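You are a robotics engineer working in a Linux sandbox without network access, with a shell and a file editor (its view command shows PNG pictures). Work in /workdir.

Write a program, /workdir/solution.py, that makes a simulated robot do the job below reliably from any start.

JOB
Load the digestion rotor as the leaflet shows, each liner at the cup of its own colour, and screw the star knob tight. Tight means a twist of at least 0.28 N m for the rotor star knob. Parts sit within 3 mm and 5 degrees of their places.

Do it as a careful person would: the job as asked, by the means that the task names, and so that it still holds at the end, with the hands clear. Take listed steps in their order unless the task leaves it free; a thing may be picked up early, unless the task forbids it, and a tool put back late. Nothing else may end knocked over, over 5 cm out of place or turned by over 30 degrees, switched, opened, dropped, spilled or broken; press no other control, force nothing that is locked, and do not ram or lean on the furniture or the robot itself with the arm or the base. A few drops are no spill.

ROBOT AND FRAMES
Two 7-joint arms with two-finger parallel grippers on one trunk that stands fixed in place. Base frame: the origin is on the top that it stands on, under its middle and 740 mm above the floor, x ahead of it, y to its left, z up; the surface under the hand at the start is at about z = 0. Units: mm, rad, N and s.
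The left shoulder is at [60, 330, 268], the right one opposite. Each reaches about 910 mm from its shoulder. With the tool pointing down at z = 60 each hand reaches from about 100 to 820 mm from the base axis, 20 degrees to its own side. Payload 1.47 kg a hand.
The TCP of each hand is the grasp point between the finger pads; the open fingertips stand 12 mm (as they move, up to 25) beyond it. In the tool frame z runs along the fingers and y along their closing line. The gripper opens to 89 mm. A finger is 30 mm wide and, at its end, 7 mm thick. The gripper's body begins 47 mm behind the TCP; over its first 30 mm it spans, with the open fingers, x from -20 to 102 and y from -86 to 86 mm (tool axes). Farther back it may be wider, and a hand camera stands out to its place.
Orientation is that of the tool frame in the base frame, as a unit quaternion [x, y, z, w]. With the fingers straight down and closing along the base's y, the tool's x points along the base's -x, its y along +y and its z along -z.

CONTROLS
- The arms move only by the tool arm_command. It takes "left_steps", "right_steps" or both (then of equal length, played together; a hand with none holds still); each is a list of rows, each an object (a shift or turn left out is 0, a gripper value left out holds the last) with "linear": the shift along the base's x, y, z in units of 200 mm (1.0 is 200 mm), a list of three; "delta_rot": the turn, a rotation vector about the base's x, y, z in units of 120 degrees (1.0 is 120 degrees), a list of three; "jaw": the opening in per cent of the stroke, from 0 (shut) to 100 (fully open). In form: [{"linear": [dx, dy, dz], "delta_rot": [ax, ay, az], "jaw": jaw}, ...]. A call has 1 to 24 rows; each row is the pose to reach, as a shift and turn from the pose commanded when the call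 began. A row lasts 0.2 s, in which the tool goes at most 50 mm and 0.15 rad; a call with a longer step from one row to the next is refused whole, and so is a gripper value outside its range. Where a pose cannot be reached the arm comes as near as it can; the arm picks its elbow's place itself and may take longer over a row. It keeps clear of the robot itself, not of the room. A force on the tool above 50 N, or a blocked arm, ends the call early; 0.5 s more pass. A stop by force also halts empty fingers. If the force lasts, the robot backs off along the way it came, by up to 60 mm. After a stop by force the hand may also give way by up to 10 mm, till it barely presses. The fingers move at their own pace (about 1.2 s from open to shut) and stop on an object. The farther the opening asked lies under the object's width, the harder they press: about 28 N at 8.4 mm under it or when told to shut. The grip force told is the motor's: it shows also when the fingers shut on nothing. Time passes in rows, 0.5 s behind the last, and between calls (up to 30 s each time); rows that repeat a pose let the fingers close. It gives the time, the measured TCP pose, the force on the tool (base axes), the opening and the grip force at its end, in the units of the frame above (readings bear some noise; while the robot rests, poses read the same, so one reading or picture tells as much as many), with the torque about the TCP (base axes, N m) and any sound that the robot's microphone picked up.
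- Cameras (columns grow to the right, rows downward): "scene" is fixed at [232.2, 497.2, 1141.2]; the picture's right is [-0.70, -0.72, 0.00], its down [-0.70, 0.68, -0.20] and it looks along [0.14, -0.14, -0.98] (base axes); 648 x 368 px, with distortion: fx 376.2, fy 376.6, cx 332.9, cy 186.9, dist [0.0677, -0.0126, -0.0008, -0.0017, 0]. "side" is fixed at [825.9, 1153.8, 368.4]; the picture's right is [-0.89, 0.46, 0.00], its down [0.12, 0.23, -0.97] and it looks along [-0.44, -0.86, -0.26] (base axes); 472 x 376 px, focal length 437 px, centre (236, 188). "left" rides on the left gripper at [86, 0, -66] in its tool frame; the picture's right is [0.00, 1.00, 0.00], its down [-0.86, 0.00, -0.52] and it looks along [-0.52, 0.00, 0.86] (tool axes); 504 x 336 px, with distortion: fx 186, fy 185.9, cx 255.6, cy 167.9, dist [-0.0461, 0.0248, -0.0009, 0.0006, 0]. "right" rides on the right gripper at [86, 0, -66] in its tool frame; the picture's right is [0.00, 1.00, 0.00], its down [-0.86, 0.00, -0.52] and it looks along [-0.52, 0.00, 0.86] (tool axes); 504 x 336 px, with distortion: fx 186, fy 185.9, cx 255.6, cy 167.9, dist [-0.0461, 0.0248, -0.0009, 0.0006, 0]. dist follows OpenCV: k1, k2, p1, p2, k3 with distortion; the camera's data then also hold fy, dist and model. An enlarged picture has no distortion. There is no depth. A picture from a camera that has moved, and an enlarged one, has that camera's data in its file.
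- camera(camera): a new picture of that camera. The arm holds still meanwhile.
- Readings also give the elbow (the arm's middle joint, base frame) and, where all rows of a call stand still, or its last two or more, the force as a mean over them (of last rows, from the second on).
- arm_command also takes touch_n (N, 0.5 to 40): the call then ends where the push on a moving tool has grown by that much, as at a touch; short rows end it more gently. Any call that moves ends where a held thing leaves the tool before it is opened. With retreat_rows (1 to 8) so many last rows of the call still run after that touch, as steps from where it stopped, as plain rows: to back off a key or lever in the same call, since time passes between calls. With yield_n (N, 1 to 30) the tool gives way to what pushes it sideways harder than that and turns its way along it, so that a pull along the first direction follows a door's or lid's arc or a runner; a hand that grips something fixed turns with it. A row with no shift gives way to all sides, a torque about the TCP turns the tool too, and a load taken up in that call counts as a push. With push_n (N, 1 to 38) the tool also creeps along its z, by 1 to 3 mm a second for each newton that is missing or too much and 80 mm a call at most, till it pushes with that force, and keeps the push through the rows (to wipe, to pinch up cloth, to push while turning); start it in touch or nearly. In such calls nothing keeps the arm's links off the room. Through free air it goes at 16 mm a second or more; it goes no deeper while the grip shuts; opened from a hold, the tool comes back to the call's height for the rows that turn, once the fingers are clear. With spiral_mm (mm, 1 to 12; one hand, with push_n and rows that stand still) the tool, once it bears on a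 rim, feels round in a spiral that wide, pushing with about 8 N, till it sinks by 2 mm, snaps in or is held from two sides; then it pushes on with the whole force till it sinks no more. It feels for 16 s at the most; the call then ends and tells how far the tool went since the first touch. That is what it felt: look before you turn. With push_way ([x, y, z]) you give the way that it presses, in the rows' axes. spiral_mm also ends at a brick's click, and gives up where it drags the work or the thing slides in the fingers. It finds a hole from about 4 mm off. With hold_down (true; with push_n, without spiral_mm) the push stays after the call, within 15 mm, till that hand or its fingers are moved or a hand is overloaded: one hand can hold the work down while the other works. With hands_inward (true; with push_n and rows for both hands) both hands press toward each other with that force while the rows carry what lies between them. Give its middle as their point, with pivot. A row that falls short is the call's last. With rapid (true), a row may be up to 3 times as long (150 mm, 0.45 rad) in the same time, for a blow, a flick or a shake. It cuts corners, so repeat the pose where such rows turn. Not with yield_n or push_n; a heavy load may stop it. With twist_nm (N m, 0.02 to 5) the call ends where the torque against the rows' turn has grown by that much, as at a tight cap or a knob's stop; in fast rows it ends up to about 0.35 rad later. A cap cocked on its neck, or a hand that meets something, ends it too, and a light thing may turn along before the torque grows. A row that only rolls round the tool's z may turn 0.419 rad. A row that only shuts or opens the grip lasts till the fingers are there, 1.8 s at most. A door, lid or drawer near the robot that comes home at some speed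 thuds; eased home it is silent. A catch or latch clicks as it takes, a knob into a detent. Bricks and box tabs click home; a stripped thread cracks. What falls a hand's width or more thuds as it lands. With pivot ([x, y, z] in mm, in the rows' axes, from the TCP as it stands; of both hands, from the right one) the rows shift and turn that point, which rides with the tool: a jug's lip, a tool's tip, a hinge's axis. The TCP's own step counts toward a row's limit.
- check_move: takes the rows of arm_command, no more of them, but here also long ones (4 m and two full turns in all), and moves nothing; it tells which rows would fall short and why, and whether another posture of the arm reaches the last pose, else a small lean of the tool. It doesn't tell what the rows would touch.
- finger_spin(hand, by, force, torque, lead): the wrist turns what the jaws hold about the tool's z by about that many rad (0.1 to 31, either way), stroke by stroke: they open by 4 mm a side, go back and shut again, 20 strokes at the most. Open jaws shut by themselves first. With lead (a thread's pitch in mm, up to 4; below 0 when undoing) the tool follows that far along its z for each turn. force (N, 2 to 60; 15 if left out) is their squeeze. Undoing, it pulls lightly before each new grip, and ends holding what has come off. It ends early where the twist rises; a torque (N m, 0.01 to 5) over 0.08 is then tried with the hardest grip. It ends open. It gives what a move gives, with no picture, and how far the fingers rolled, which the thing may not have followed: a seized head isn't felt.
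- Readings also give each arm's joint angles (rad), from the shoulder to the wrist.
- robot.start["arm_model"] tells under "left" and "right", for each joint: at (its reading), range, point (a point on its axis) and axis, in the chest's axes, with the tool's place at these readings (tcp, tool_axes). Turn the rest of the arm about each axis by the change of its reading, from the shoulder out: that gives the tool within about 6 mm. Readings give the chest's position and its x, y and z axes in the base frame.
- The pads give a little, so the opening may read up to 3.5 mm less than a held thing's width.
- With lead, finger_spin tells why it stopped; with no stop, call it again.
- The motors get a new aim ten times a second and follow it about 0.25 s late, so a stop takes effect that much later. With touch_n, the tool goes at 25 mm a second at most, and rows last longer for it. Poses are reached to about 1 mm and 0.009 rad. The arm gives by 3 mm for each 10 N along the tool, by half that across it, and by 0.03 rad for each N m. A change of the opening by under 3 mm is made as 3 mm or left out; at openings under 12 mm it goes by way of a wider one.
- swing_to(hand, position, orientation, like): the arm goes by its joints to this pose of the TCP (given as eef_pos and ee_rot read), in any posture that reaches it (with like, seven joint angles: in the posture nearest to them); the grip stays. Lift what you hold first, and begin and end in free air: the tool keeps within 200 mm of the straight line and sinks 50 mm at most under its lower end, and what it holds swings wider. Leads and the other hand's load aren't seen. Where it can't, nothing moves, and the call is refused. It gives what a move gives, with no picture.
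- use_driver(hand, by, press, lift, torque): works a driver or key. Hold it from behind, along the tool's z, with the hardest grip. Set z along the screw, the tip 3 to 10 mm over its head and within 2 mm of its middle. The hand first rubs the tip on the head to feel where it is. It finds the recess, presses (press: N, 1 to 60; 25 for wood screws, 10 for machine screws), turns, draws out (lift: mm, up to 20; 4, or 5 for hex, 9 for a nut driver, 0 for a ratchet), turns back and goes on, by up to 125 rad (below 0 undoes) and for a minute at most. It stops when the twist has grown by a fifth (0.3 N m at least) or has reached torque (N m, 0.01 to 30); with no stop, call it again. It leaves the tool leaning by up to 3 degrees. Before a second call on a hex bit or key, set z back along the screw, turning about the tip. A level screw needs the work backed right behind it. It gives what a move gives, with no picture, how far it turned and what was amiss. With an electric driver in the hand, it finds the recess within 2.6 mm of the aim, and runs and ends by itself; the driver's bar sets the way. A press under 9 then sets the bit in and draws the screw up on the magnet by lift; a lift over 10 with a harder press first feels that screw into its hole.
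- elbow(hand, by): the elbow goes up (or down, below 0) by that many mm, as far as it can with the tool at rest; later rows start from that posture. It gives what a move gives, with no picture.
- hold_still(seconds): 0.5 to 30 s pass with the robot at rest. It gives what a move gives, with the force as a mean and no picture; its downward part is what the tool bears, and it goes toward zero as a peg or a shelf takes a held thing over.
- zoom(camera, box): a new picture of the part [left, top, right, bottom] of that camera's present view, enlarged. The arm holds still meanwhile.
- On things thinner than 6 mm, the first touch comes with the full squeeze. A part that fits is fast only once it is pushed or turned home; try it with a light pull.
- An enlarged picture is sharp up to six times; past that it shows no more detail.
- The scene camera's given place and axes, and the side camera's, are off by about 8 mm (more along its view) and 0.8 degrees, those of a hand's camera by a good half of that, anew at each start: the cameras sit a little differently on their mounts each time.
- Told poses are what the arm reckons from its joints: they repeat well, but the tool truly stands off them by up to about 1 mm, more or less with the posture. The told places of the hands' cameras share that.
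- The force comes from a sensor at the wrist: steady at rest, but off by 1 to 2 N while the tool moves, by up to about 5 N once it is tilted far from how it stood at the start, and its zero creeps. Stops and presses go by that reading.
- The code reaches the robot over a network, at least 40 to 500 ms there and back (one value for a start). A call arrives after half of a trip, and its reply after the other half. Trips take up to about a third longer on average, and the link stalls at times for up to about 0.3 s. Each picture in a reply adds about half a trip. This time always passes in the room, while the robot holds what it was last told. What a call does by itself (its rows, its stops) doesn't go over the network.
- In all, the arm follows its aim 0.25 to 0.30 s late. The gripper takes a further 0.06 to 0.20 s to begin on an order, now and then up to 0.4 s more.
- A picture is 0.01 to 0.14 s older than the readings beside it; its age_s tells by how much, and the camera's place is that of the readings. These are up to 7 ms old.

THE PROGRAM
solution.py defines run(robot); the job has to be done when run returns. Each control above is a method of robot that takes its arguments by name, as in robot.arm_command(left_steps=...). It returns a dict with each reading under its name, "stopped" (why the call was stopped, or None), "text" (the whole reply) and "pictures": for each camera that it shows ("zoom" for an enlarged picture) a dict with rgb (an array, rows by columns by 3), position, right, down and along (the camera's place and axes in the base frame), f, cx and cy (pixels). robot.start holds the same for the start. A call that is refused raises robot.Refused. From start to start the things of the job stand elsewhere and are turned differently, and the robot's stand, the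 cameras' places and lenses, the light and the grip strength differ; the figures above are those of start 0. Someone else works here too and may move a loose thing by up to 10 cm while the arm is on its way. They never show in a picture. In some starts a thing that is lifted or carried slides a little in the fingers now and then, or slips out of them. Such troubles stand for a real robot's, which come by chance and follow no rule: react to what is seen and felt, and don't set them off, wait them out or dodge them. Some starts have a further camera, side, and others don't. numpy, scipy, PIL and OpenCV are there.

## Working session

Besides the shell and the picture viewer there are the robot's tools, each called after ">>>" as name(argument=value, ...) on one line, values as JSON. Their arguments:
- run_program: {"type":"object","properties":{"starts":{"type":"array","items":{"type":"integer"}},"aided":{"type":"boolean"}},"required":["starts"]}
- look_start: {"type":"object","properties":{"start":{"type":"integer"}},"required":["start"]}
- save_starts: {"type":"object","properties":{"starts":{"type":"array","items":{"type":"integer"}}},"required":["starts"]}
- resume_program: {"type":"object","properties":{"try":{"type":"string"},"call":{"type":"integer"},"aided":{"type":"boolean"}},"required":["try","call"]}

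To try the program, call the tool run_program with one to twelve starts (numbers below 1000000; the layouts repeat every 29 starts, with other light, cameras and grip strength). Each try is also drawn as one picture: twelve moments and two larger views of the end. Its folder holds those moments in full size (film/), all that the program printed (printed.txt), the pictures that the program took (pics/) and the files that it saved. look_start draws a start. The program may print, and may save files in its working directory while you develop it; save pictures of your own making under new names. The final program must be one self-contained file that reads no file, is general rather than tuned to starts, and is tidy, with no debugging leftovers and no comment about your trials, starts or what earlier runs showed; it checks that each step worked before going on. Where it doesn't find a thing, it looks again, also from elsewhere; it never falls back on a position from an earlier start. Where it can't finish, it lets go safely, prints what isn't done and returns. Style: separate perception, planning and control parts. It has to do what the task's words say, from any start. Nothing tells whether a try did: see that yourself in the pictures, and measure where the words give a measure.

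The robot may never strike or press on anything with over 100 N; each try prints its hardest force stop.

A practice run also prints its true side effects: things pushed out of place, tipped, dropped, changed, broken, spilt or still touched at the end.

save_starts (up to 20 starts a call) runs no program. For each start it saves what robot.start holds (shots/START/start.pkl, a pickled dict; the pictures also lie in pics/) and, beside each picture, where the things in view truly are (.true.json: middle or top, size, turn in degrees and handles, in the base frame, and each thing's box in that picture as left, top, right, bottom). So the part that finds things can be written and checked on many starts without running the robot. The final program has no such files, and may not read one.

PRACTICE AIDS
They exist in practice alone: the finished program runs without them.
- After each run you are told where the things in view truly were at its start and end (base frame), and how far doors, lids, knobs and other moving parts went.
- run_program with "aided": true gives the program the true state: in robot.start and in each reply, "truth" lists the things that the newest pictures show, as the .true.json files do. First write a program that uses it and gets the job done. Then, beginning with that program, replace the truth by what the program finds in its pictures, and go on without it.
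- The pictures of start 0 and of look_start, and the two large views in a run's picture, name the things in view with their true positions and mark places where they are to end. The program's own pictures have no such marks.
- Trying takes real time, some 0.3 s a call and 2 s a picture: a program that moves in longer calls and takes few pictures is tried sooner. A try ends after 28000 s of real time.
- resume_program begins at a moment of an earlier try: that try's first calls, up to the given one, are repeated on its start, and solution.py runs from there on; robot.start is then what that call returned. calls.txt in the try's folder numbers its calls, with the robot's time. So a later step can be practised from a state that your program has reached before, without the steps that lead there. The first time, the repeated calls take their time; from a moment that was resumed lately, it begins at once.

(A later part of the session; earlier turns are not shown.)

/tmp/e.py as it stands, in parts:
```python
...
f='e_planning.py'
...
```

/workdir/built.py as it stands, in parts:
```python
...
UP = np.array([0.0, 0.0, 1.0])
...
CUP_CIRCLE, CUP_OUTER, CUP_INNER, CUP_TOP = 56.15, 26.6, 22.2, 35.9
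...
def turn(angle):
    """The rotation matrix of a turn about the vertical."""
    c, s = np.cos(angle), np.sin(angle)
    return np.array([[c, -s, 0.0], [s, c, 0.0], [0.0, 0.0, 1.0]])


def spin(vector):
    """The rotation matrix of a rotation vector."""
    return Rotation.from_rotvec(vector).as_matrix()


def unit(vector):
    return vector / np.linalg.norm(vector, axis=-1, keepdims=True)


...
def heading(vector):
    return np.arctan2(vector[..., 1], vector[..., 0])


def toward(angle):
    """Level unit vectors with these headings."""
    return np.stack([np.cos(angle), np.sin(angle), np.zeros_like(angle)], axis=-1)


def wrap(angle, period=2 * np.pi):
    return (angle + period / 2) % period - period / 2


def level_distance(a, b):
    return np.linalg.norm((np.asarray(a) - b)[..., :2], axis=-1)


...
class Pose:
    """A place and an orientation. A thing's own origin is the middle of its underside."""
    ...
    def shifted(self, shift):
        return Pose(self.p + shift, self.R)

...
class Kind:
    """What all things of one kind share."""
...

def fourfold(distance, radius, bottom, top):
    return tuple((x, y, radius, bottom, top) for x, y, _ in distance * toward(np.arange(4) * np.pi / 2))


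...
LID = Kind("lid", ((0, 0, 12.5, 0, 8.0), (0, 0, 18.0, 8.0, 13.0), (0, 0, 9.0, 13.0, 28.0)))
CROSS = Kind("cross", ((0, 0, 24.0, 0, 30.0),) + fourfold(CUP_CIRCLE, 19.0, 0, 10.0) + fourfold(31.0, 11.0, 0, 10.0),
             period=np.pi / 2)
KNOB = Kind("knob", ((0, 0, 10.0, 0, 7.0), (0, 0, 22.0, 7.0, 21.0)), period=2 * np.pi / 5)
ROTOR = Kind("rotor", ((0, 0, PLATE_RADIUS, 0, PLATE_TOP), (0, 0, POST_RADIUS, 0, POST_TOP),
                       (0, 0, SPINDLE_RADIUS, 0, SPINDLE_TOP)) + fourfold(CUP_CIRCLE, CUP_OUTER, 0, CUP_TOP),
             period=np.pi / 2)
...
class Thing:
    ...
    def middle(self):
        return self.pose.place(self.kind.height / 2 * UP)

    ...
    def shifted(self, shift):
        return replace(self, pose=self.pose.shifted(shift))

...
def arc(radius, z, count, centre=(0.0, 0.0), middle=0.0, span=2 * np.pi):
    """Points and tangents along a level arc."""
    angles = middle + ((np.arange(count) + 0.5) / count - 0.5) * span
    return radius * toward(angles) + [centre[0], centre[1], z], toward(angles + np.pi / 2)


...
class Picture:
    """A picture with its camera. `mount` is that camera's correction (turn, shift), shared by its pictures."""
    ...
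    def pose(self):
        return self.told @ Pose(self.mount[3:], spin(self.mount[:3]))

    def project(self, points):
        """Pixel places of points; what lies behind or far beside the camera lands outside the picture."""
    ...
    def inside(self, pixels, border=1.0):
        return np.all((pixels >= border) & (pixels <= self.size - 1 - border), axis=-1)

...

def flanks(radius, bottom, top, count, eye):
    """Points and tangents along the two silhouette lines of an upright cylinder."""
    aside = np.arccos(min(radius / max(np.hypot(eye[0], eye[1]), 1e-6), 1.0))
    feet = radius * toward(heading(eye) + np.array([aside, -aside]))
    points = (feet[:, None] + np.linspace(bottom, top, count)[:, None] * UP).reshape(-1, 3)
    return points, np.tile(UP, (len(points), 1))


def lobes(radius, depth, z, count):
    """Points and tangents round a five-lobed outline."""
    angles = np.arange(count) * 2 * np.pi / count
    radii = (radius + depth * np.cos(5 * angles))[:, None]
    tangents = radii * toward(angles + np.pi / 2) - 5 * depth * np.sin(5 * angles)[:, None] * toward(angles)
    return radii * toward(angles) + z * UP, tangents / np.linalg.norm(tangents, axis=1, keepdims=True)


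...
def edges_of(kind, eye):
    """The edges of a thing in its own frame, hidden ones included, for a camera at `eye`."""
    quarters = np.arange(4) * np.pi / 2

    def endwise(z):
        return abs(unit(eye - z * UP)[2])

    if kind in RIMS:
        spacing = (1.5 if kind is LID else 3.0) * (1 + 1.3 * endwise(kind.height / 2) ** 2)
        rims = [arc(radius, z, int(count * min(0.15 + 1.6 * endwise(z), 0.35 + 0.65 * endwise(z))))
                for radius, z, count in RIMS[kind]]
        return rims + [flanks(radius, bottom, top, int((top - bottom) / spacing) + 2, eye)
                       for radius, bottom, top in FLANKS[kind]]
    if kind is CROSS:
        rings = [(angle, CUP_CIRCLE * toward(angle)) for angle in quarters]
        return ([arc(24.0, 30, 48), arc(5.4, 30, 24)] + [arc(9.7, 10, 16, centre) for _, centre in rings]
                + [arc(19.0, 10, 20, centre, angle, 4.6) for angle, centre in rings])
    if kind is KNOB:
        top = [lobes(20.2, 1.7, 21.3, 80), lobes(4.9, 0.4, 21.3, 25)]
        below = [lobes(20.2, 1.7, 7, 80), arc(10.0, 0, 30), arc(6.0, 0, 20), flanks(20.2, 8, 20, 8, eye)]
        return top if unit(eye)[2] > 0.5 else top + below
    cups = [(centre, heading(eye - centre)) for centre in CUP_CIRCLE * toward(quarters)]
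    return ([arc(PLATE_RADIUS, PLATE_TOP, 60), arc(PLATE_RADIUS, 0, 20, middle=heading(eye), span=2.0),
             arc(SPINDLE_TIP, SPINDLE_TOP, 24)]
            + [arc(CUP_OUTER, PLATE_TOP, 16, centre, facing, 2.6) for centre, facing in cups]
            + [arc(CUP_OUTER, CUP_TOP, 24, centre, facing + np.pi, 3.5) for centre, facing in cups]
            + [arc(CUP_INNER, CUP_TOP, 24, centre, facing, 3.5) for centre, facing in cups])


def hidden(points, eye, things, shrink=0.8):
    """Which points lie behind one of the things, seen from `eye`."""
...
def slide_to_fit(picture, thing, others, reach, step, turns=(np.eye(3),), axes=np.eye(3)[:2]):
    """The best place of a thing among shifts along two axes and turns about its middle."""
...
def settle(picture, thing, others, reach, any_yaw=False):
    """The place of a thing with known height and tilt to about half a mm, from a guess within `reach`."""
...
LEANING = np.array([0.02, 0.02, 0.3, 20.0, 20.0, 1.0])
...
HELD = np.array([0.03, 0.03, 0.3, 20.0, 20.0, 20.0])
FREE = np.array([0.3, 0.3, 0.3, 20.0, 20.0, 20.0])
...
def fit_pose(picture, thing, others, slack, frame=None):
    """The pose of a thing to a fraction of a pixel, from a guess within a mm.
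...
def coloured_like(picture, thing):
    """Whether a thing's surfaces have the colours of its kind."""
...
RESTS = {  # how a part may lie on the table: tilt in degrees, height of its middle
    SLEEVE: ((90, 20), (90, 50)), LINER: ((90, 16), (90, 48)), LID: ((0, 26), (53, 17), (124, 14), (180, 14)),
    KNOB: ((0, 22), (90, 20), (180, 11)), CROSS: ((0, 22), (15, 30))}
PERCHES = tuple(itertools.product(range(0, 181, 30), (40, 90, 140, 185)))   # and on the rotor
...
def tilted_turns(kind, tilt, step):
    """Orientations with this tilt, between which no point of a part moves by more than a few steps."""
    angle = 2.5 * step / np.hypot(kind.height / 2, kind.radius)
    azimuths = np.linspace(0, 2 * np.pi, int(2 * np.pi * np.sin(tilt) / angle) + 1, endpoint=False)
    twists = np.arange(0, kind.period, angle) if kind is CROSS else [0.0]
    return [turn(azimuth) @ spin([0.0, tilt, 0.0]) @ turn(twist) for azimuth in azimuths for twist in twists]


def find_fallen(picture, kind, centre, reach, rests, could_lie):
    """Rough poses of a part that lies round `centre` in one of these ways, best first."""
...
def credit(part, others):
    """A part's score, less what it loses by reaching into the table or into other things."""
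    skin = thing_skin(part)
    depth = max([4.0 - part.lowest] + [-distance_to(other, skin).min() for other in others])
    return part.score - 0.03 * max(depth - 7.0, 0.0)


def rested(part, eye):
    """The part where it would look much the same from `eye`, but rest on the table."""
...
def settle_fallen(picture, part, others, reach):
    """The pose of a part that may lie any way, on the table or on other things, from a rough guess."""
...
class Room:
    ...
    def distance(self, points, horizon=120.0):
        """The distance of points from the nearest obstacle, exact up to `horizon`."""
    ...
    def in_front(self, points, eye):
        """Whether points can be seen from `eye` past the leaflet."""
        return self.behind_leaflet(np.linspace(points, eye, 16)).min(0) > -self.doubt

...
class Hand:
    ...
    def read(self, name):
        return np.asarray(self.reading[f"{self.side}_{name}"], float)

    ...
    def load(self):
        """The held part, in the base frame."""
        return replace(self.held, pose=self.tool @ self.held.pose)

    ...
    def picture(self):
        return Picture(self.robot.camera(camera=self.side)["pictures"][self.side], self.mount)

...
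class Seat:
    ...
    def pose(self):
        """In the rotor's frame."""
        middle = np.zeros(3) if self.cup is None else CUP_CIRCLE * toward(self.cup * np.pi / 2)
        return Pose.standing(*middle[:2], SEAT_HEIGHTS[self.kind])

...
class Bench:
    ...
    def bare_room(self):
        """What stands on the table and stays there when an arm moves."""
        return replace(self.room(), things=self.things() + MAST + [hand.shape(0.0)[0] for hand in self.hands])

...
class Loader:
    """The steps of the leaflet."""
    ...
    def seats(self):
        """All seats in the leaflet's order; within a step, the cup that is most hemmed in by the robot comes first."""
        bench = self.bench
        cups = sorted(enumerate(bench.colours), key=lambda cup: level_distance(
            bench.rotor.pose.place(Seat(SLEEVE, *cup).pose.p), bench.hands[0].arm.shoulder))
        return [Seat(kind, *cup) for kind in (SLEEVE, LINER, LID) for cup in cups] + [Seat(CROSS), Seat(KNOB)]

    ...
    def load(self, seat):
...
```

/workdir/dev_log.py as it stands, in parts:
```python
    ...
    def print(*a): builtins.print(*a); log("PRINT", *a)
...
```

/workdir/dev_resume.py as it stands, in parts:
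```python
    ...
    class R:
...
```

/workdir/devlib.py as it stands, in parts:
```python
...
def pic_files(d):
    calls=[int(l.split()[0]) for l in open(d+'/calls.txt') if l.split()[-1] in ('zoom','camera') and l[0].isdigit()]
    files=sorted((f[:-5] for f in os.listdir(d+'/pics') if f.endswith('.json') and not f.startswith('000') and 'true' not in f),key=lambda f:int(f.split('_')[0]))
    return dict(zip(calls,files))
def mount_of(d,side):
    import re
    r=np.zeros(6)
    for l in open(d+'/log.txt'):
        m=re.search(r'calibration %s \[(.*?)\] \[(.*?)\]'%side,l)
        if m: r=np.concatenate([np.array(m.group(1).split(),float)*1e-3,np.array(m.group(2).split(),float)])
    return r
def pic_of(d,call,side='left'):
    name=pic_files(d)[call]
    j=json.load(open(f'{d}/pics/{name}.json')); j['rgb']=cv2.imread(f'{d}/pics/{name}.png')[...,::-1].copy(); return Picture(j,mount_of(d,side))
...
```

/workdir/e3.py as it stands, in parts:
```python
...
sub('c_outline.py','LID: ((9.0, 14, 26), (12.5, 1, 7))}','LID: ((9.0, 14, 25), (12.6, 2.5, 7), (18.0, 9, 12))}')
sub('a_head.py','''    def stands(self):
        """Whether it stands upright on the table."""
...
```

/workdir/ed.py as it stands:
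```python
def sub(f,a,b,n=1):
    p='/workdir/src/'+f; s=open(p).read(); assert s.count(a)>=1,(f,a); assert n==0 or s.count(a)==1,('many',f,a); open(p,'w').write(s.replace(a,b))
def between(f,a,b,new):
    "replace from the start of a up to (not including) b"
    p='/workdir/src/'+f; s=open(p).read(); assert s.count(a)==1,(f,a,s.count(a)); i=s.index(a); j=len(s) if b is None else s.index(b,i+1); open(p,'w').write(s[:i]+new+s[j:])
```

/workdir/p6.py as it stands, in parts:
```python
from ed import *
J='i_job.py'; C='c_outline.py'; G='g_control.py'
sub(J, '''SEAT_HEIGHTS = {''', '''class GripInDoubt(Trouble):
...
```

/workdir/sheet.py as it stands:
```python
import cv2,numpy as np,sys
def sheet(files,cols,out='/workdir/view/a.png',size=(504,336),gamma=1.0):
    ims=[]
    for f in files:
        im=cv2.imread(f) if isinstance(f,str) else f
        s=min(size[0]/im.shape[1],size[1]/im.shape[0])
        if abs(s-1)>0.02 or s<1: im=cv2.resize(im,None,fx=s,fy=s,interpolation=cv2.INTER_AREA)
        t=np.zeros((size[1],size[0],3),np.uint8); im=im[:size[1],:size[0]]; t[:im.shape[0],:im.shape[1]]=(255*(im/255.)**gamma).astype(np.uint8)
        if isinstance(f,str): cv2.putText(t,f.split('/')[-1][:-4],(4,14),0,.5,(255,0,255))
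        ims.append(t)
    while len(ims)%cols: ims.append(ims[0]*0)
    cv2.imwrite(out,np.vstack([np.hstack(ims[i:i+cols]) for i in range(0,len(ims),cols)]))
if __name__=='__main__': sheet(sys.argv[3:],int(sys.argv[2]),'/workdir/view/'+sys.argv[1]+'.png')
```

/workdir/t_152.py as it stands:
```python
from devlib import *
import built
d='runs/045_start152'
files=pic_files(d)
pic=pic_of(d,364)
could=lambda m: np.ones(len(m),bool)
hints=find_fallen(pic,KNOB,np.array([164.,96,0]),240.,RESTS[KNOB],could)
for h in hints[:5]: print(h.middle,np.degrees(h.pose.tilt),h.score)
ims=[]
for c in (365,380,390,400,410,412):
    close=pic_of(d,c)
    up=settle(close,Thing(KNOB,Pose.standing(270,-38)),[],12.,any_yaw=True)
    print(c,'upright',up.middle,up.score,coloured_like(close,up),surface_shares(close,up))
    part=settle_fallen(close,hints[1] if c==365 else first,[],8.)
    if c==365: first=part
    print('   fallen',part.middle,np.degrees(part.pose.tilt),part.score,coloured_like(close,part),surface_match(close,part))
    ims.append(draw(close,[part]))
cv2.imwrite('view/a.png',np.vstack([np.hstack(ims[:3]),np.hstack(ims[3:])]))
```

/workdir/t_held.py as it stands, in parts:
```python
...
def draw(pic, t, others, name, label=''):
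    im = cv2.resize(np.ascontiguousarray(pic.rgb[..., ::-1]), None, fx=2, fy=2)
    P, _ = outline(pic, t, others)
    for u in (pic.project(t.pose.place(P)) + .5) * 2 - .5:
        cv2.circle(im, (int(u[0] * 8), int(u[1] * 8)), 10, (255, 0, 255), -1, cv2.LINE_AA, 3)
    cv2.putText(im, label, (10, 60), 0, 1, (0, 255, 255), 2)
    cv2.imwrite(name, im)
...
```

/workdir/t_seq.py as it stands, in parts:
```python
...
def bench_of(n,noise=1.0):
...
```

```bash
cd /workdir && awk '$1>=28 && $1<=96' runs/047_start152/log.txt | grep -E "pic|fallen|found" | cut -c1-110 | head -80
```

```text
 33 found knob [518.37 262.16  10.48] 0.00 0.15 None True True 
 34    pic 7
 34 fallen? knob [290.24 229.73  20.  ] 90.00 0.39
 35    pic 8
 35 found knob [309.25 239.19  42.86] 85.32 0.46 None False True 0.00
 35 fallen? knob [516.74 262.13  22.  ] 0.00 0.37
 36    pic 9
 36 found knob [522.44 259.61  17.8 ] 44.01 0.21 None False True 0.00
 36 fallen? knob [516.74 259.43  20.  ] 90.00 0.34
 37    pic 10
 37 found knob [512.52 258.52  19.85] 95.68 0.58 None True True 0.00
 37 fallen? knob [372.94 267.53  22.  ] 0.00 0.28
 38    pic 11
 38 found knob [390.3  279.1   68.29] 21.18 0.25 None False True 0.00
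 41 found knob [520.94 257.05  10.48] 0.00 0.13 None True True 
 42 found knob [-96.95 582.88  10.52] 0.00 0.23 None True True 
 43    pic 12
 43 fallen? knob [519.44 259.43  22.  ] 0.00 0.43
 44    pic 13
 44 found knob [520.96 263.6   13.85] 26.32 0.31 None True True 0.00
 44 fallen? knob [378.34 256.73  20.  ] 90.00 0.43
 45    pic 14
 45 found knob [397.52 255.93  24.38] 115.64 0.53 None False True 0.00
 45 fallen? knob [332.44 235.13  20.  ] 90.00 0.41
 46    pic 15
 46 found knob [334.65 238.41  22.  ] 90.00 0.50 None False True 0.00
 46 fallen? knob [394.54 187.53  20.  ] 90.00 0.32
 47    pic 16
 47 found knob [413.06 195.25  24.18] 108.31 0.37 None False True 0.00
 50 found knob [65.97 -6.72 10.49] 0.00 0.16 None True True 
 51    pic 17
 51 fallen? knob [511.34 259.43  20.  ] 90.00 0.45
 52    pic 18
 52 found knob [514.96 257.4   22.  ] 90.00 0.57 None True True 0.00
 52 fallen? knob [398.94 182.13  20.  ] 90.00 0.45
 53    pic 19
 53 found knob [410.3  183.6   24.33] 111.80 0.35 None False True 0.00
 53 fallen? knob [354.04 248.63  20.  ] 90.00 0.41
 54    pic 20
 54 fallen? knob [401.64 235.13  20.  ] 90.00 0.36
 55    pic 21
 55 found knob [402.95 231.67  24.29] 110.54 0.64 None False True 0.00
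 58    pic 22
 58 fallen? knob [364.84 187.53  20.  ] 90.00 0.43
 59    pic 23
 59 found knob [378.55 186.63  55.48] 88.89 0.33 None True True 0.00
 59 fallen? knob [516.74 254.03  22.  ] 0.00 0.43
 60    pic 24
 60 found knob [516.18 253.46  10.5 ] 0.00 0.24 None False True 
 60 fallen? knob [519.44 254.03  20.  ] 90.00 0.26
 61    pic 25
 61 found knob [513.64 257.84  22.  ] 90.00 0.40 None True True 0.00
 61 fallen? knob [364.84 267.53  22.  ] 0.00 0.25
 62    pic 26
 62 found knob [374.85 252.53  75.75] 24.44 0.26 None False True 0.00
 65    pic 27
 65 fallen? knob [362.14 187.53  20.  ] 90.00 0.42
 66    pic 28
 66 found knob [376.23 186.44  49.01] 82.96 0.36 None True True 0.00
 66 fallen? knob [514.04 251.33  22.  ] 0.00 0.39
 67    pic 29
 67 found knob [514.49 254.14  13.47] 21.87 0.24 None False True 0.00
 67 fallen? knob [386.44 174.03  22.  ] 0.00 0.25
 68    pic 30
 68 found knob [394.58 168.85  18.47] 46.98 0.21 None True True 0.00
 68 fallen? knob [364.84 267.53  22.  ] 0.00 0.24
 69    pic 31
 69 found knob [378.11 248.62  84.48] 28.40 0.27 None False True 0.00
 72 found knob [67.72 -6.32 10.5 ] 0.00 0.16 None True True 
 73    pic 32
 73 fallen? knob [386.44 179.43  20.  ] 90.00 0.47
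 74    pic 33
 74 found knob [401.44 187.55  24.33] 111.88 0.54 None False True 0.00
 74 fallen? knob [511.34 259.43  20.  ] 90.00 0.46
 75    pic 34
 75 found knob [516.42 256.51  22.  ] 90.00 0.59 None True True 0.00
 75 fallen? knob [354.04 248.63  20.  ] 90.00 0.43
 76    pic 35
 76 fallen? knob [401.64 237.83  20.  ] 90.00 0.37
 77    pic 36
```

```bash
cd /workdir && d=runs/047_start152; python3 sheet.py a 3 $d/d010* $d/d018* $d/d025* $d/d034* $(ls $d/d*review* | tail -1) $d/d021*
```

```text
(no output)
```

View /workdir/view/a.png

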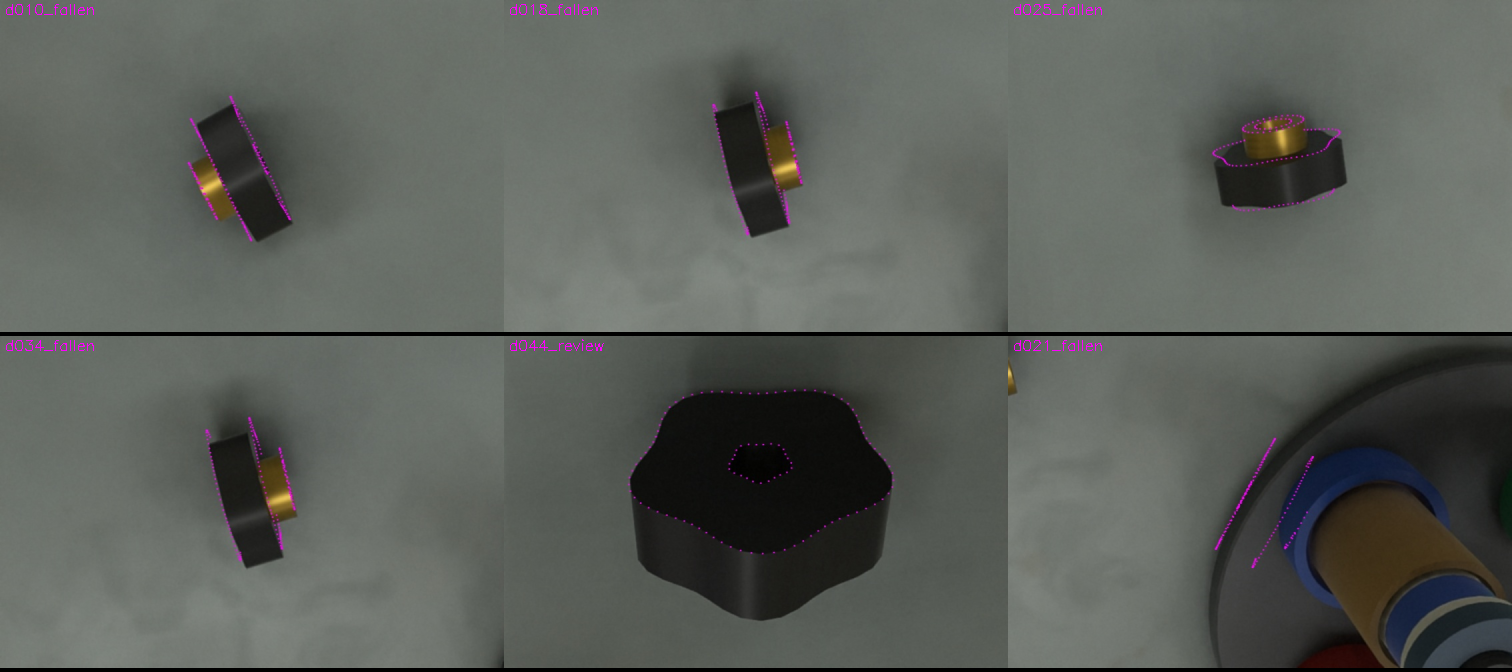

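```bash
cd /workdir && cp -r src src_bak9 && python3 - <<'E'
from ed import *
sub('a_head.py','''def fourfold(distance, radius, bottom, top):
    return tuple((x, y, radius, bottom, top) for x, y, _ in distance * toward(np.arange(4) * np.pi / 2))
''','''def ring_of(count, distance, radius, bottom, top):
    """Equal cylinders spaced evenly round the middle."""
    return tuple((x, y, radius, bottom, top) for x, y, _ in distance * toward(np.arange(count) * 2 * np.pi / count))
''')
sub('a_head.py','''fourfold(CUP_CIRCLE, 19.0, 0, 10.0) + fourfold(31.0, 11.0, 0, 10.0),''','''ring_of(4, CUP_CIRCLE, 19.0, 0, 10) + ring_of(4, 31.0, 11.0, 0, 10),''')
sub('a_head.py','''fourfold(CUP_CIRCLE, CUP_OUTER, 0, CUP_TOP)''','''ring_of(4, CUP_CIRCLE, CUP_OUTER, 0, CUP_TOP)''')
sub('a_head.py','''KNOB = Kind("knob", ((0, 0, 10.0, 0, 7.0), (0, 0, 22.0, 7.0, 21.0)), period=2 * np.pi / 5)''','''KNOB = Kind("knob", ((0, 0, 10.0, 0, 7.0), (0, 0, 18.5, 7.0, 21.0)) + ring_of(5, 13.4, 8.5, 7.0, 21.0),
            period=2 * np.pi / 5)''')
sub('c_outline.py','''def flanks(radius, bottom, top, count, eye):
    """Points and tangents along the two silhouette lines of an upright cylinder."""
    aside = np.arccos(min(radius / max(np.hypot(eye[0], eye[1]), 1e-6), 1.0))
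    feet = radius * toward(heading(eye) + np.array([aside, -aside]))
    points = (feet[:, None] + np.linspace(bottom, top, count)[:, None] * UP).reshape(-1, 3)
    return points, np.tile(UP, (len(points), 1))
''','''def uprights(feet, bottom, top, count):
    """Points and tangents along upright lines."""
    points = (feet[:, None] + np.linspace(bottom, top, count)[:, None] * UP).reshape(-1, 3)
    return points, np.tile(UP, (len(points), 1))


def flanks(radius, bottom, top, count, eye):
    """Points and tangents along the two silhouette lines of an upright cylinder."""
    aside = np.arccos(min(radius / max(np.hypot(eye[0], eye[1]), 1e-6), 1.0))
    return uprights(radius * toward(heading(eye) + np.array([aside, -aside])), bottom, top, count)
''')
sub('c_outline.py','''        top = [lobes(20.2, 1.7, 21.3, 80), lobes(4.9, 0.4, 21.3, 25)]
        below = [lobes(20.2, 1.7, 7, 80), arc(10.0, 0, 30), arc(6.0, 0, 20), flanks(20.2, 8, 20, 8, eye)]
        return top if unit(eye)[2] > 0.5 else top + below
''','''        if unit(eye)[2] > 0.5:
            return [lobes(20.2, 1.7, 21.3, 80), lobes(4.9, 0.4, 21.3, 25)]
        dense, star = 0.4 + 0.6 * endwise(14), lobes(20.2, 1.7, 0, 80)[0]
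        aside = wrap(heading(star - eye) - heading(-eye))
        rims = [lobes(20.2, 1.7, z, int(80 * dense)) for z in (7, 21.3)]
        rims += [arc(radius, 0, int(3 * radius * dense)) for radius in (6.0, 10.0)]
        sides = [uprights(star[[aside.argmin(), aside.argmax()]], 8, 20, 9), flanks(10.0, 1, 6, 4, eye)]
        return rims + sides * int(endwise(14) < 0.9)
''')
sub('c_outline.py','''if kind is CROSS else [0.0]
    return [turn(azimuth)''','''if kind is CROSS else [kind.period / 2]
    return [turn(azimuth)''')
sub('c_outline.py','KNOB: ((0, 22), (90, 20), (180, 11))','KNOB: ((0, 22), (90, 19), (180, 11))')
E
cat > t_152b.py <<'E'
from devlib import *
import built,time
d='runs/047_start152'
print(open(d+'/calls.txt').read()[:200]); print(list(pic_files(d).items())[:6])
E
python3 t_152b.py; ls runs/047_start152/pics | head; python3 t_152.py | grep fallen
```

```text
1 3.8 s swing_to
2 5.5 s swing_to
3 7.7 s swing_to
4 9.9 s swing_to
5 12.9 s arm_command
6 14.3 s elbow
7 14.4 s zoom
8 18.4 s arm_command
9 18.5 s zoom
10 22.6 s arm_command
11 23.7 s elbow
12 23.8 s
[(7, '410_zoom'), (9, '413_left'), (12, '414_zoom'), (15, '415_zoom'), (17, '419_left'), (18, '420_zoom')]
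410_zoom.json
410_zoom.png
413_left.json
413_left.png
414_zoom.json
414_zoom.png
415_zoom.json
415_zoom.png
419_left.json
419_left.png
   fallen [-23.21  32.63  16.36] 43.63395658053113 0.0 False 0.0
   fallen [40.87  6.1  20.08] 89.99999999999999 0.0 False 0.0
   fallen [ 29.04 -10.75  20.08] 89.99999999999999 0.0 False 0.0
   fallen [40.62 27.95 20.08] 89.99999999999999 0.0 False 0.0
   fallen [  8.44 -17.42  20.08] 89.99999999999999 0.0 False 0.0
   fallen [ 16.85 -21.88  20.08] 89.99999999999999 0.0 False 0.0
```

```bash
cd /workdir && cat > t_knob.py <<'E'
from t_seq import *
import re
def load_pic(d,name,mount):
    j=json.load(open(f'{d}/pics/{name}.json')); j['rgb']=cv2.imread(f'{d}/pics/{name}.png')[...,::-1].copy(); return Picture(j,mount)
b=bench_of(152,0); b.hand,b.idle=b.hands; b.colours=["green","blue","red","yellow"]; b.loose=[]
for s in Loader(b).seats()[:-1]: b.loaded[s]=Thing(s.kind,s.pose)
room=b.bare_room(); mount=mount_of('runs/045_start152','left')
ims=[]
def search(wide,closes,spot,truth):
    eye=wide.pose.p
    could=lambda m:(room.distance(m,30.0)>5)&~hidden(m,eye,room.things)&room.in_front(m,eye)
    t=time.time(); hints=find_fallen(wide,KNOB,spot,240.,RESTS[KNOB],could)[:4]
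    print('hints %.1fs'%(time.time()-t),[(h.middle.round().tolist(),round(np.degrees(h.pose.tilt)),round(h.score,2)) for h in hints])
    for h in hints:
        if level_distance(h.middle,truth)<25:
            for c in closes:
                if c.inside(c.project(truth),40):
                    p=settle_fallen(c,h,[],8.); print('    ',round(np.degrees(h.pose.tilt)),'->',p.middle,round(np.degrees(p.pose.tilt)),round(p.score,2),coloured_like(c,p)); ims.append(draw(c,[p])); break
d='runs/045_start152'; search(pic_of(d,364),[pic_of(d,365)],np.array([164.,96,0]),np.array([270,-37,10.]))
d='runs/047_start152'; names=sorted((f[:-5] for f in os.listdir(d+'/pics') if f.endswith('.json') and 'true' not in f and 'zoom' in f),key=lambda f:int(f.split('_')[0]))
pics=[load_pic(d,n,mount) for n in names]; truth=np.array([514.3,259.3,20])
wides=[i for i,p in enumerate(pics) if p.focal[0]<330 and p.pose.p[2]>330 and p.inside(p.project(truth),10)]
for i in wides[1:8]: search(pics[i],[p for p in pics[i+1:i+6] if np.allclose(p.told.p,pics[i].told.p,atol=1) and p.focal[0]>700],np.array([517.,255,0]),truth)
ims=ims[:9]+[ims[0]*0]*(9-len(ims[:9])); cv2.imwrite('view/a.png',np.vstack([np.hstack(ims[i:i+3]) for i in (0,3,6)]))
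E
python3 t_knob.py
```

```text
hints 5.2s [([270.0, -38.0, 11.0], 180, np.float64(0.9)), ([262.0, -23.0, 22.0], 0, np.float64(0.37)), ([276.0, -46.0, 19.0], 90, np.float64(0.33)), ([281.0, 191.0, 19.0], 90, np.float64(0.31))]
     180 -> [270.74 -36.12  10.5 ] 180 0.86 True
     0 -> [269.42 -32.06  10.5 ] 0 0.66 False
     90 -> [272.48 -44.42  19.43] 90 0.46 False
hints 4.8s [([513.0, 260.0, 19.0], 90, np.float64(0.36)), ([513.0, 265.0, 22.0], 0, np.float64(0.33)), ([378.0, 273.0, 22.0], 0, np.float64(0.26)), ([290.0, 295.0, 19.0], 90, np.float64(0.23))]
     90 -> [511.46 254.8   20.27] 69 0.3 True
     0 -> [512.77 255.58  13.13] 18 0.21 False
hints 4.7s [([513.0, 260.0, 19.0], 90, np.float64(0.48)), ([380.0, 260.0, 19.0], 90, np.float64(0.38)), ([522.0, 257.0, 22.0], 0, np.float64(0.26)), ([375.0, 278.0, 22.0], 0, np.float64(0.24))]
     90 -> [513.93 258.41  19.42] 90 0.62 True
     0 -> [521.36 263.69  14.09] 30 0.29 True
hints 5.1s [([513.0, 260.0, 19.0], 90, np.float64(0.45)), ([359.0, 270.0, 19.0], 90, np.float64(0.27)), ([348.0, 171.0, 19.0], 90, np.float64(0.24)), ([271.0, 257.0, 19.0], 90, np.float64(0.23))]
     90 -> [513.55 258.49  20.62] 90 0.6 True
hints 4.7s [([513.0, 260.0, 19.0], 90, np.float64(0.44)), ([508.0, 254.0, 22.0], 0, np.float64(0.35)), ([391.0, 180.0, 22.0], 0, np.float64(0.22)), ([383.0, 257.0, 22.0], 0, np.float64(0.18))]
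     90 -> [514.25 260.59  23.9 ] 117 0.31 True
     0 -> [523.56 255.32  16.43] 43 0.27 False
hints 4.8s [([513.0, 257.0, 19.0], 90, np.float64(0.44)), ([508.0, 254.0, 22.0], 0, np.float64(0.36)), ([383.0, 169.0, 22.0], 0, np.float64(0.22)), ([383.0, 254.0, 22.0], 0, np.float64(0.2))]
     90 -> [513.6  258.36  19.84] 90 0.57 True
     0 -> [522.84 256.1   16.71] 43 0.26 False
hints 5.1s [([513.0, 260.0, 19.0], 90, np.float64(0.46)), ([282.0, 260.0, 19.0], 90, np.float64(0.28)), ([348.0, 268.0, 19.0], 90, np.float64(0.26)), ([244.0, 265.0, 19.0], 90, np.float64(0.25))]
     90 -> [513.78 258.71  20.04] 90 0.65 True
hints 4.7s [([516.0, 260.0, 19.0], 90, np.float64(0.45)), ([380.0, 260.0, 19.0], 90, np.float64(0.43)), ([522.0, 257.0, 22.0], 0, np.float64(0.32)), ([290.0, 233.0, 19.0], 90, np.float64(0.27))]
     90 -> [513.73 258.68  19.56] 90 0.6 True
     0 -> [520.82 263.37  14.17] 31 0.3 True
```

View /workdir/view/a.png

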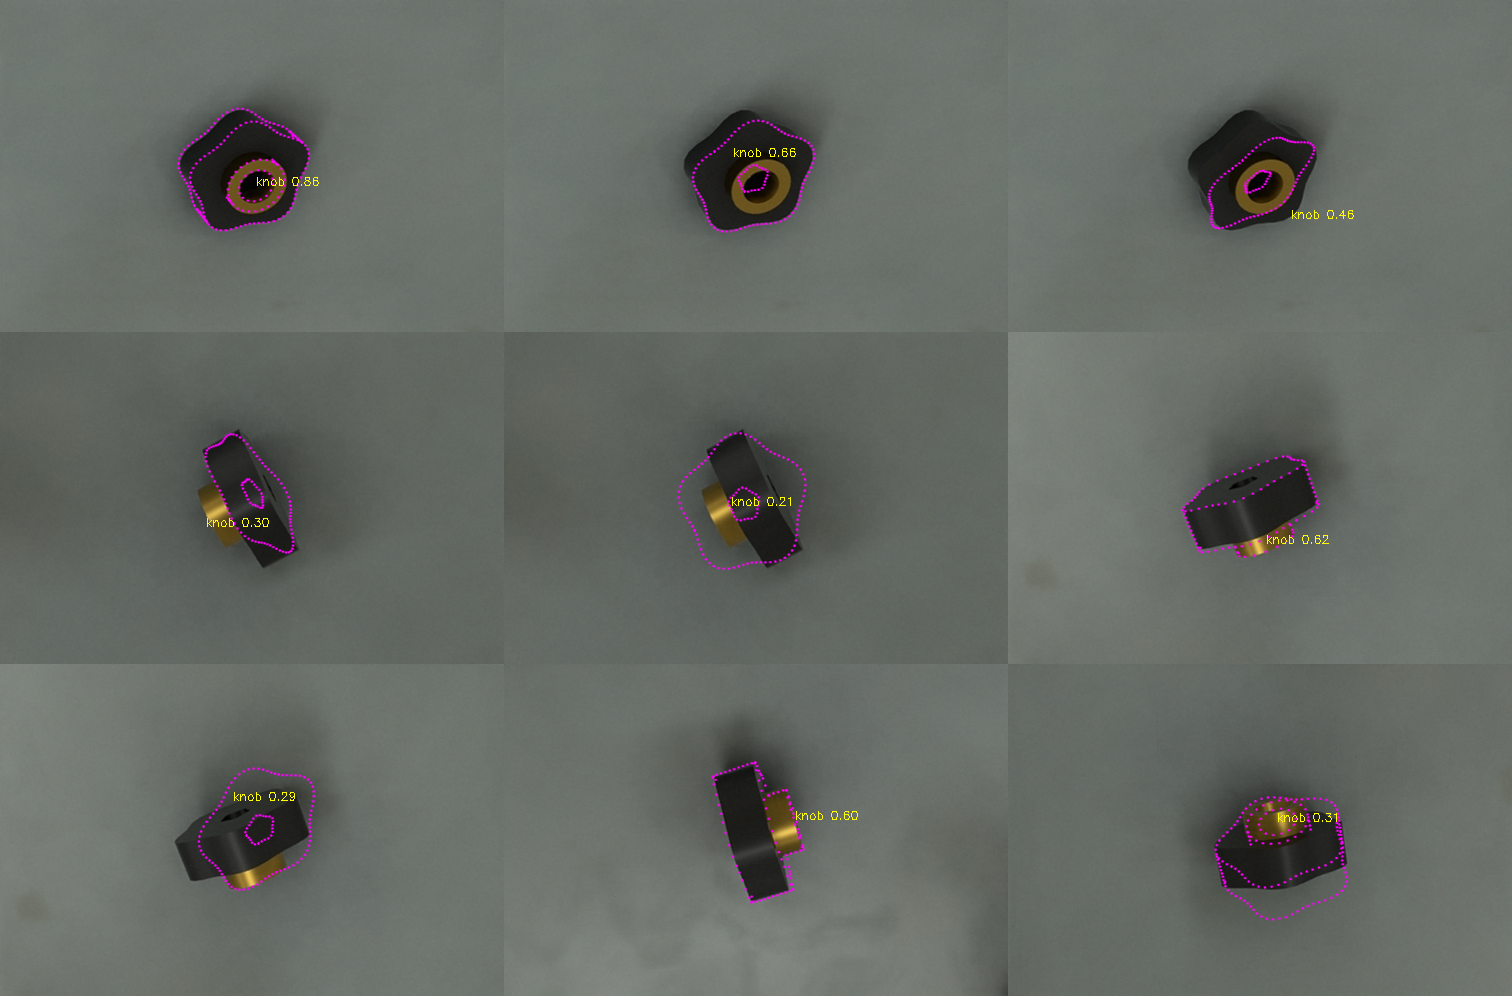

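```bash
cd /workdir && cat > t_knob2.py <<'E'
exec(open('t_knob.py').read().split('ims=[]')[0])
import pickle
cases=[]
def search(wide,closes,spot,truth):
    eye=wide.pose.p
    could=lambda m:(room.distance(m,30.0)>5)&~hidden(m,eye,room.things)&room.in_front(m,eye)
    h=find_fallen(wide,KNOB,spot,80.,RESTS[KNOB],could)[0]
    cases.append((h,[c for c in closes if c.inside(c.project(truth),40)][0]))
d='runs/047_start152'; names=sorted((f[:-5] for f in os.listdir(d+'/pics') if f.endswith('.json') and 'true' not in f and 'zoom' in f),key=lambda f:int(f.split('_')[0]))
pics=[load_pic(d,n,mount) for n in names]; truth=np.array([514.3,259.3,20])
wides=[i for i,p in enumerate(pics) if p.focal[0]<330 and p.pose.p[2]>330 and p.inside(p.project(truth),10)]
for i in wides[1:8]: search(pics[i],[p for p in pics[i+1:i+6] if np.allclose(p.told.p,pics[i].told.p,atol=1) and p.focal[0]>700],np.array([517.,255,0]),truth)
def sf(picture, part, others, reach, steps):
    eye, across = picture.pose.p, picture.pose.R.T[:2]
    for step in steps:
        angle = step / np.hypot(part.kind.height / 2, part.kind.radius) * 1.5
        tilts = -angle, 0, angle
        twists = tilts if part.kind.period else (0,)
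        turns = [spin(part.pose.R @ vector) for vector in itertools.product(tilts, tilts, twists)]
        guesses = [part.shifted(depth * unit(part.middle - eye)) for depth in (-5 * step, 0, 5 * step)]
        part = max((slide_to_fit(picture, guess, others, reach, step, turns, across) for guess in guesses), key=lambda found: credit(found, others))
        reach = step
    free = fit_pose(picture, part, others, FREE)
    lying = settle(picture, rested(free, eye), others, 4.5)
    return free,lying,fit_pose(picture,lying,others,LEANING)
ims=[]
for steps in ((4,3,2,1.5,1,.7),(3,2,1.5,1,.7),(2,2,1.5,1,.7),(1.5,1.5,1,1,.7)):
    print(steps)
    for h,c in cases:
        r=sf(c,h,[],8.,steps); print('   ',[(p.middle.round(1).tolist(),round(np.degrees(p.pose.tilt)),round(p.score,2)) for p in r])
        if steps[0]==2: ims.append(cv2.resize(draw(c,[replace(r[2])])[60:-60,120:-120],None,fx=1.8,fy=1.8))
cv2.imwrite('view/a.png',np.vstack([np.hstack(ims[i:i+3]) for i in (0,3)]))
E
python3 t_knob2.py
```

```text
(4, 3, 2, 1.5, 1, 0.7)
    [([508.7, 261.3, 56.0], 69, 0.27), ([511.5, 254.8, 20.3], 69, 0.3), ([511.2, 254.9, 20.6], 69, 0.32)]
    [([513.6, 258.2, 17.9], 90, 0.62), ([513.9, 258.4, 19.4], 90, 0.62), ([513.7, 258.3, 18.3], 90, 0.62)]
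    [([514.2, 258.4, 21.3], 88, 0.58), ([513.5, 258.5, 20.6], 90, 0.6), ([512.1, 260.1, 12.0], 90, 0.59)]
    [([509.9, 253.1, 63.6], 117, 0.32), ([514.2, 260.6, 23.9], 117, 0.31), ([514.6, 260.7, 24.6], 117, 0.29)]
    [([513.8, 258.7, 18.1], 92, 0.56), ([513.6, 258.4, 19.8], 90, 0.57), ([513.7, 258.4, 19.6], 90, 0.57)]
    [([512.7, 260.0, 13.4], 89, 0.67), ([513.8, 258.7, 20.0], 90, 0.65), ([512.3, 260.1, 12.3], 90, 0.61)]
    [([513.7, 258.3, 16.9], 91, 0.59), ([513.7, 258.7, 19.6], 90, 0.6), ([513.9, 258.1, 18.8], 90, 0.62)]
(3, 2, 1.5, 1, 0.7)
    [([513.7, 257.3, 17.4], 95, 0.65), ([514.0, 258.2, 19.5], 90, 0.55), ([513.9, 258.2, 18.6], 90, 0.56)]
    [([513.6, 258.2, 17.9], 90, 0.62), ([513.9, 258.4, 19.4], 90, 0.62), ([513.7, 258.2, 18.3], 90, 0.62)]
    [([512.6, 259.8, 13.8], 89, 0.62), ([513.6, 258.6, 20.0], 90, 0.61), ([512.4, 259.9, 13.0], 89, 0.63)]
    [([514.6, 259.2, 16.9], 88, 0.63), ([514.2, 258.2, 19.5], 90, 0.6), ([514.3, 258.5, 18.2], 90, 0.61)]
    [([514.4, 259.2, 16.7], 88, 0.61), ([514.0, 258.2, 19.4], 90, 0.59), ([514.2, 258.4, 18.0], 90, 0.63)]
    [([513.7, 258.9, 17.7], 88, 0.62), ([514.0, 258.6, 19.5], 90, 0.65), ([512.8, 259.6, 14.0], 90, 0.66)]
    [([514.0, 258.5, 17.6], 92, 0.63), ([514.3, 258.2, 19.4], 90, 0.61), ([513.9, 258.1, 18.7], 90, 0.62)]
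(2, 2, 1.5, 1, 0.7)
    [([513.7, 257.4, 17.5], 96, 0.65), ([514.0, 258.3, 19.5], 90, 0.55), ([513.8, 258.3, 18.8], 90, 0.56)]
    [([513.7, 258.6, 17.1], 92, 0.61), ([513.7, 258.4, 19.4], 90, 0.61), ([513.7, 258.2, 18.2], 90, 0.62)]
    [([512.3, 260.1, 12.6], 89, 0.65), ([513.5, 258.7, 20.1], 90, 0.6), ([512.2, 260.0, 12.7], 90, 0.61)]
    [([514.6, 259.2, 16.7], 88, 0.63), ([514.2, 258.2, 19.4], 90, 0.6), ([514.3, 258.5, 18.1], 90, 0.62)]
    [([514.5, 259.2, 16.4], 88, 0.63), ([514.0, 258.1, 19.4], 90, 0.59), ([514.2, 258.4, 18.0], 90, 0.63)]
    [([513.8, 258.8, 18.3], 88, 0.62), ([514.0, 258.6, 19.5], 90, 0.66), ([513.1, 259.4, 15.1], 89, 0.65)]
    [([513.8, 258.1, 18.3], 90, 0.62), ([514.0, 258.2, 19.5], 90, 0.62), ([513.8, 258.1, 18.5], 90, 0.62)]
(1.5, 1.5, 1, 1, 0.7)
    [([513.4, 257.8, 19.3], 96, 0.64), ([513.9, 258.4, 19.5], 90, 0.57), ([513.8, 258.3, 19.1], 90, 0.55)]
    [([513.7, 258.6, 17.0], 92, 0.61), ([513.7, 258.4, 19.4], 90, 0.61), ([513.7, 258.2, 18.2], 90, 0.62)]
    [([513.9, 258.6, 19.1], 88, 0.62), ([514.0, 258.5, 19.7], 90, 0.63), ([512.8, 259.4, 14.9], 89, 0.66)]
    [([514.6, 259.3, 16.7], 88, 0.63), ([514.2, 258.2, 19.5], 90, 0.6), ([514.3, 258.5, 18.2], 90, 0.61)]
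    [([514.4, 259.2, 16.5], 88, 0.63), ([514.0, 258.1, 19.4], 90, 0.59), ([514.2, 258.4, 17.9], 90, 0.63)]
    [([514.0, 258.7, 18.8], 88, 0.62), ([514.1, 258.6, 19.5], 90, 0.65), ([512.8, 259.6, 14.2], 90, 0.64)]
    [([513.8, 258.1, 18.2], 90, 0.62), ([514.0, 258.2, 19.5], 90, 0.62), ([513.9, 258.1, 18.5], 90, 0.62)]
```

View /workdir/view/a.png

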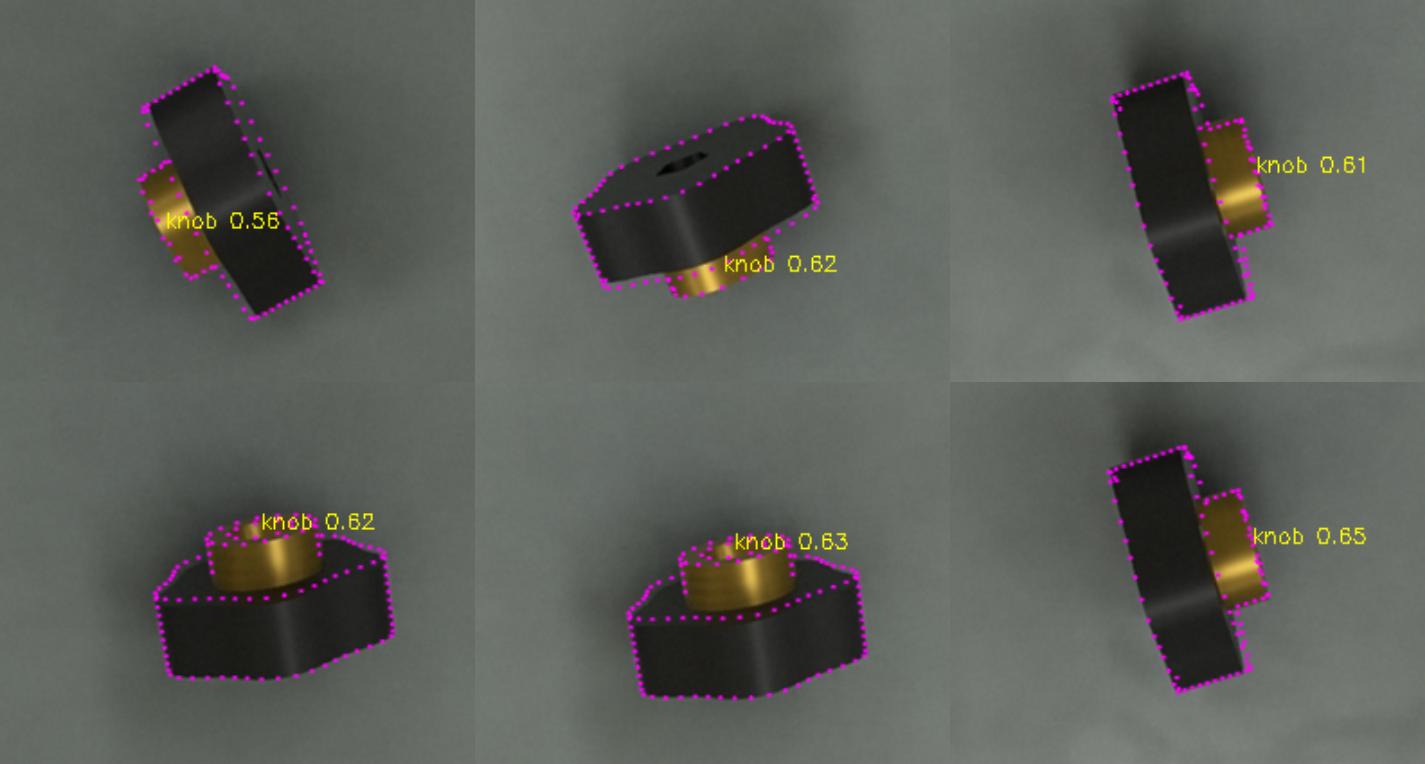

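```bash
cd /workdir && cat > t_knob3.py <<'E'
exec(open('t_knob2.py').read().split('ims=[]\nfor steps')[0])
cases=[(sf(c,h,[],8.,(3,2,1.5,1,.7))[1],c) for h,c in cases]
d='runs/045_start152'
for k in (365,380,390):
    c=pic_of(d,k); R=spin([0,np.pi,0]); p=Thing(KNOB,Pose(np.array([270.5,-37,21.]),R)); p=settle(c,p,[],4.5,any_yaw=True); cases.append((p,c))
old=built.edges_of
for under,hub,foot,bore in ((7,10,0,6),(7.5,10,0,6),(8,10,0,6),(8.5,10,0,6),(8,9.6,0,6),(8,10.4,0,6),(8,10,0.4,6),(8,10,-.4,6),(8,10,0,5.6),(8,10,0,6.4)):
    def e(kind,eye):
        endwise=lambda z:abs(unit(eye - z * UP)[2])
        dense, star = 0.4 + 0.6 * endwise(14), lobes(20.2, 1.7, 0, 80)[0]
        aside = wrap(heading(star - eye) - heading(-eye))
        rims = [lobes(20.2, 1.7, z, int(80 * dense)) for z in (under, 21.3)]
        rims += [arc(radius, foot, int(3 * radius * dense)) for radius in (bore, hub)]
        sides = [uprights(star[[aside.argmin(), aside.argmax()]], 9, 20, 9), flanks(hub, 1, 6, 4, eye)]
        return rims + sides * int(endwise(14) < 0.9)
    built.edges_of=e
    s=[fit_pose(c,settle(c,p,[],1.5),[],HELD).score for p,c in cases]; print(under,hub,foot,bore,np.array(s),np.mean(s).round(3))
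E
python3 t_knob3.py
```

```text
7 10 0 6 [0.58 0.62 0.65 0.61 0.63 0.62 0.62 0.87 0.82 0.84] 0.687
7.5 10 0 6 [0.63 0.74 0.72 0.71 0.69 0.72 0.76 0.89 0.88 0.9 ] 0.765
8 10 0 6 [0.74 0.86 0.83 0.83 0.83 0.85 0.87 0.9  0.91 0.94] 0.855
8.5 10 0 6 [0.74 0.86 0.84 0.77 0.78 0.83 0.86 0.9  0.89 0.93] 0.841
8 9.6 0 6 [0.75 0.85 0.82 0.8  0.81 0.83 0.86 0.87 0.84 0.85] 0.829
8 10.4 0 6 [0.71 0.85 0.82 0.83 0.83 0.85 0.86 0.9  0.93 0.95] 0.854
8 10 0.4 6 [0.76 0.85 0.8  0.77 0.77 0.8  0.86 0.89 0.89 0.92] 0.831
8 10 -0.4 6 [0.73 0.85 0.86 0.8  0.8  0.87 0.86 0.9  0.9  0.93] 0.851
8 10 0 5.6 [0.74 0.86 0.82 0.82 0.82 0.85 0.87 0.89 0.89 0.92] 0.849
8 10 0 6.4 [0.74 0.85 0.8  0.84 0.84 0.84 0.85 0.9  0.92 0.94] 0.851
```

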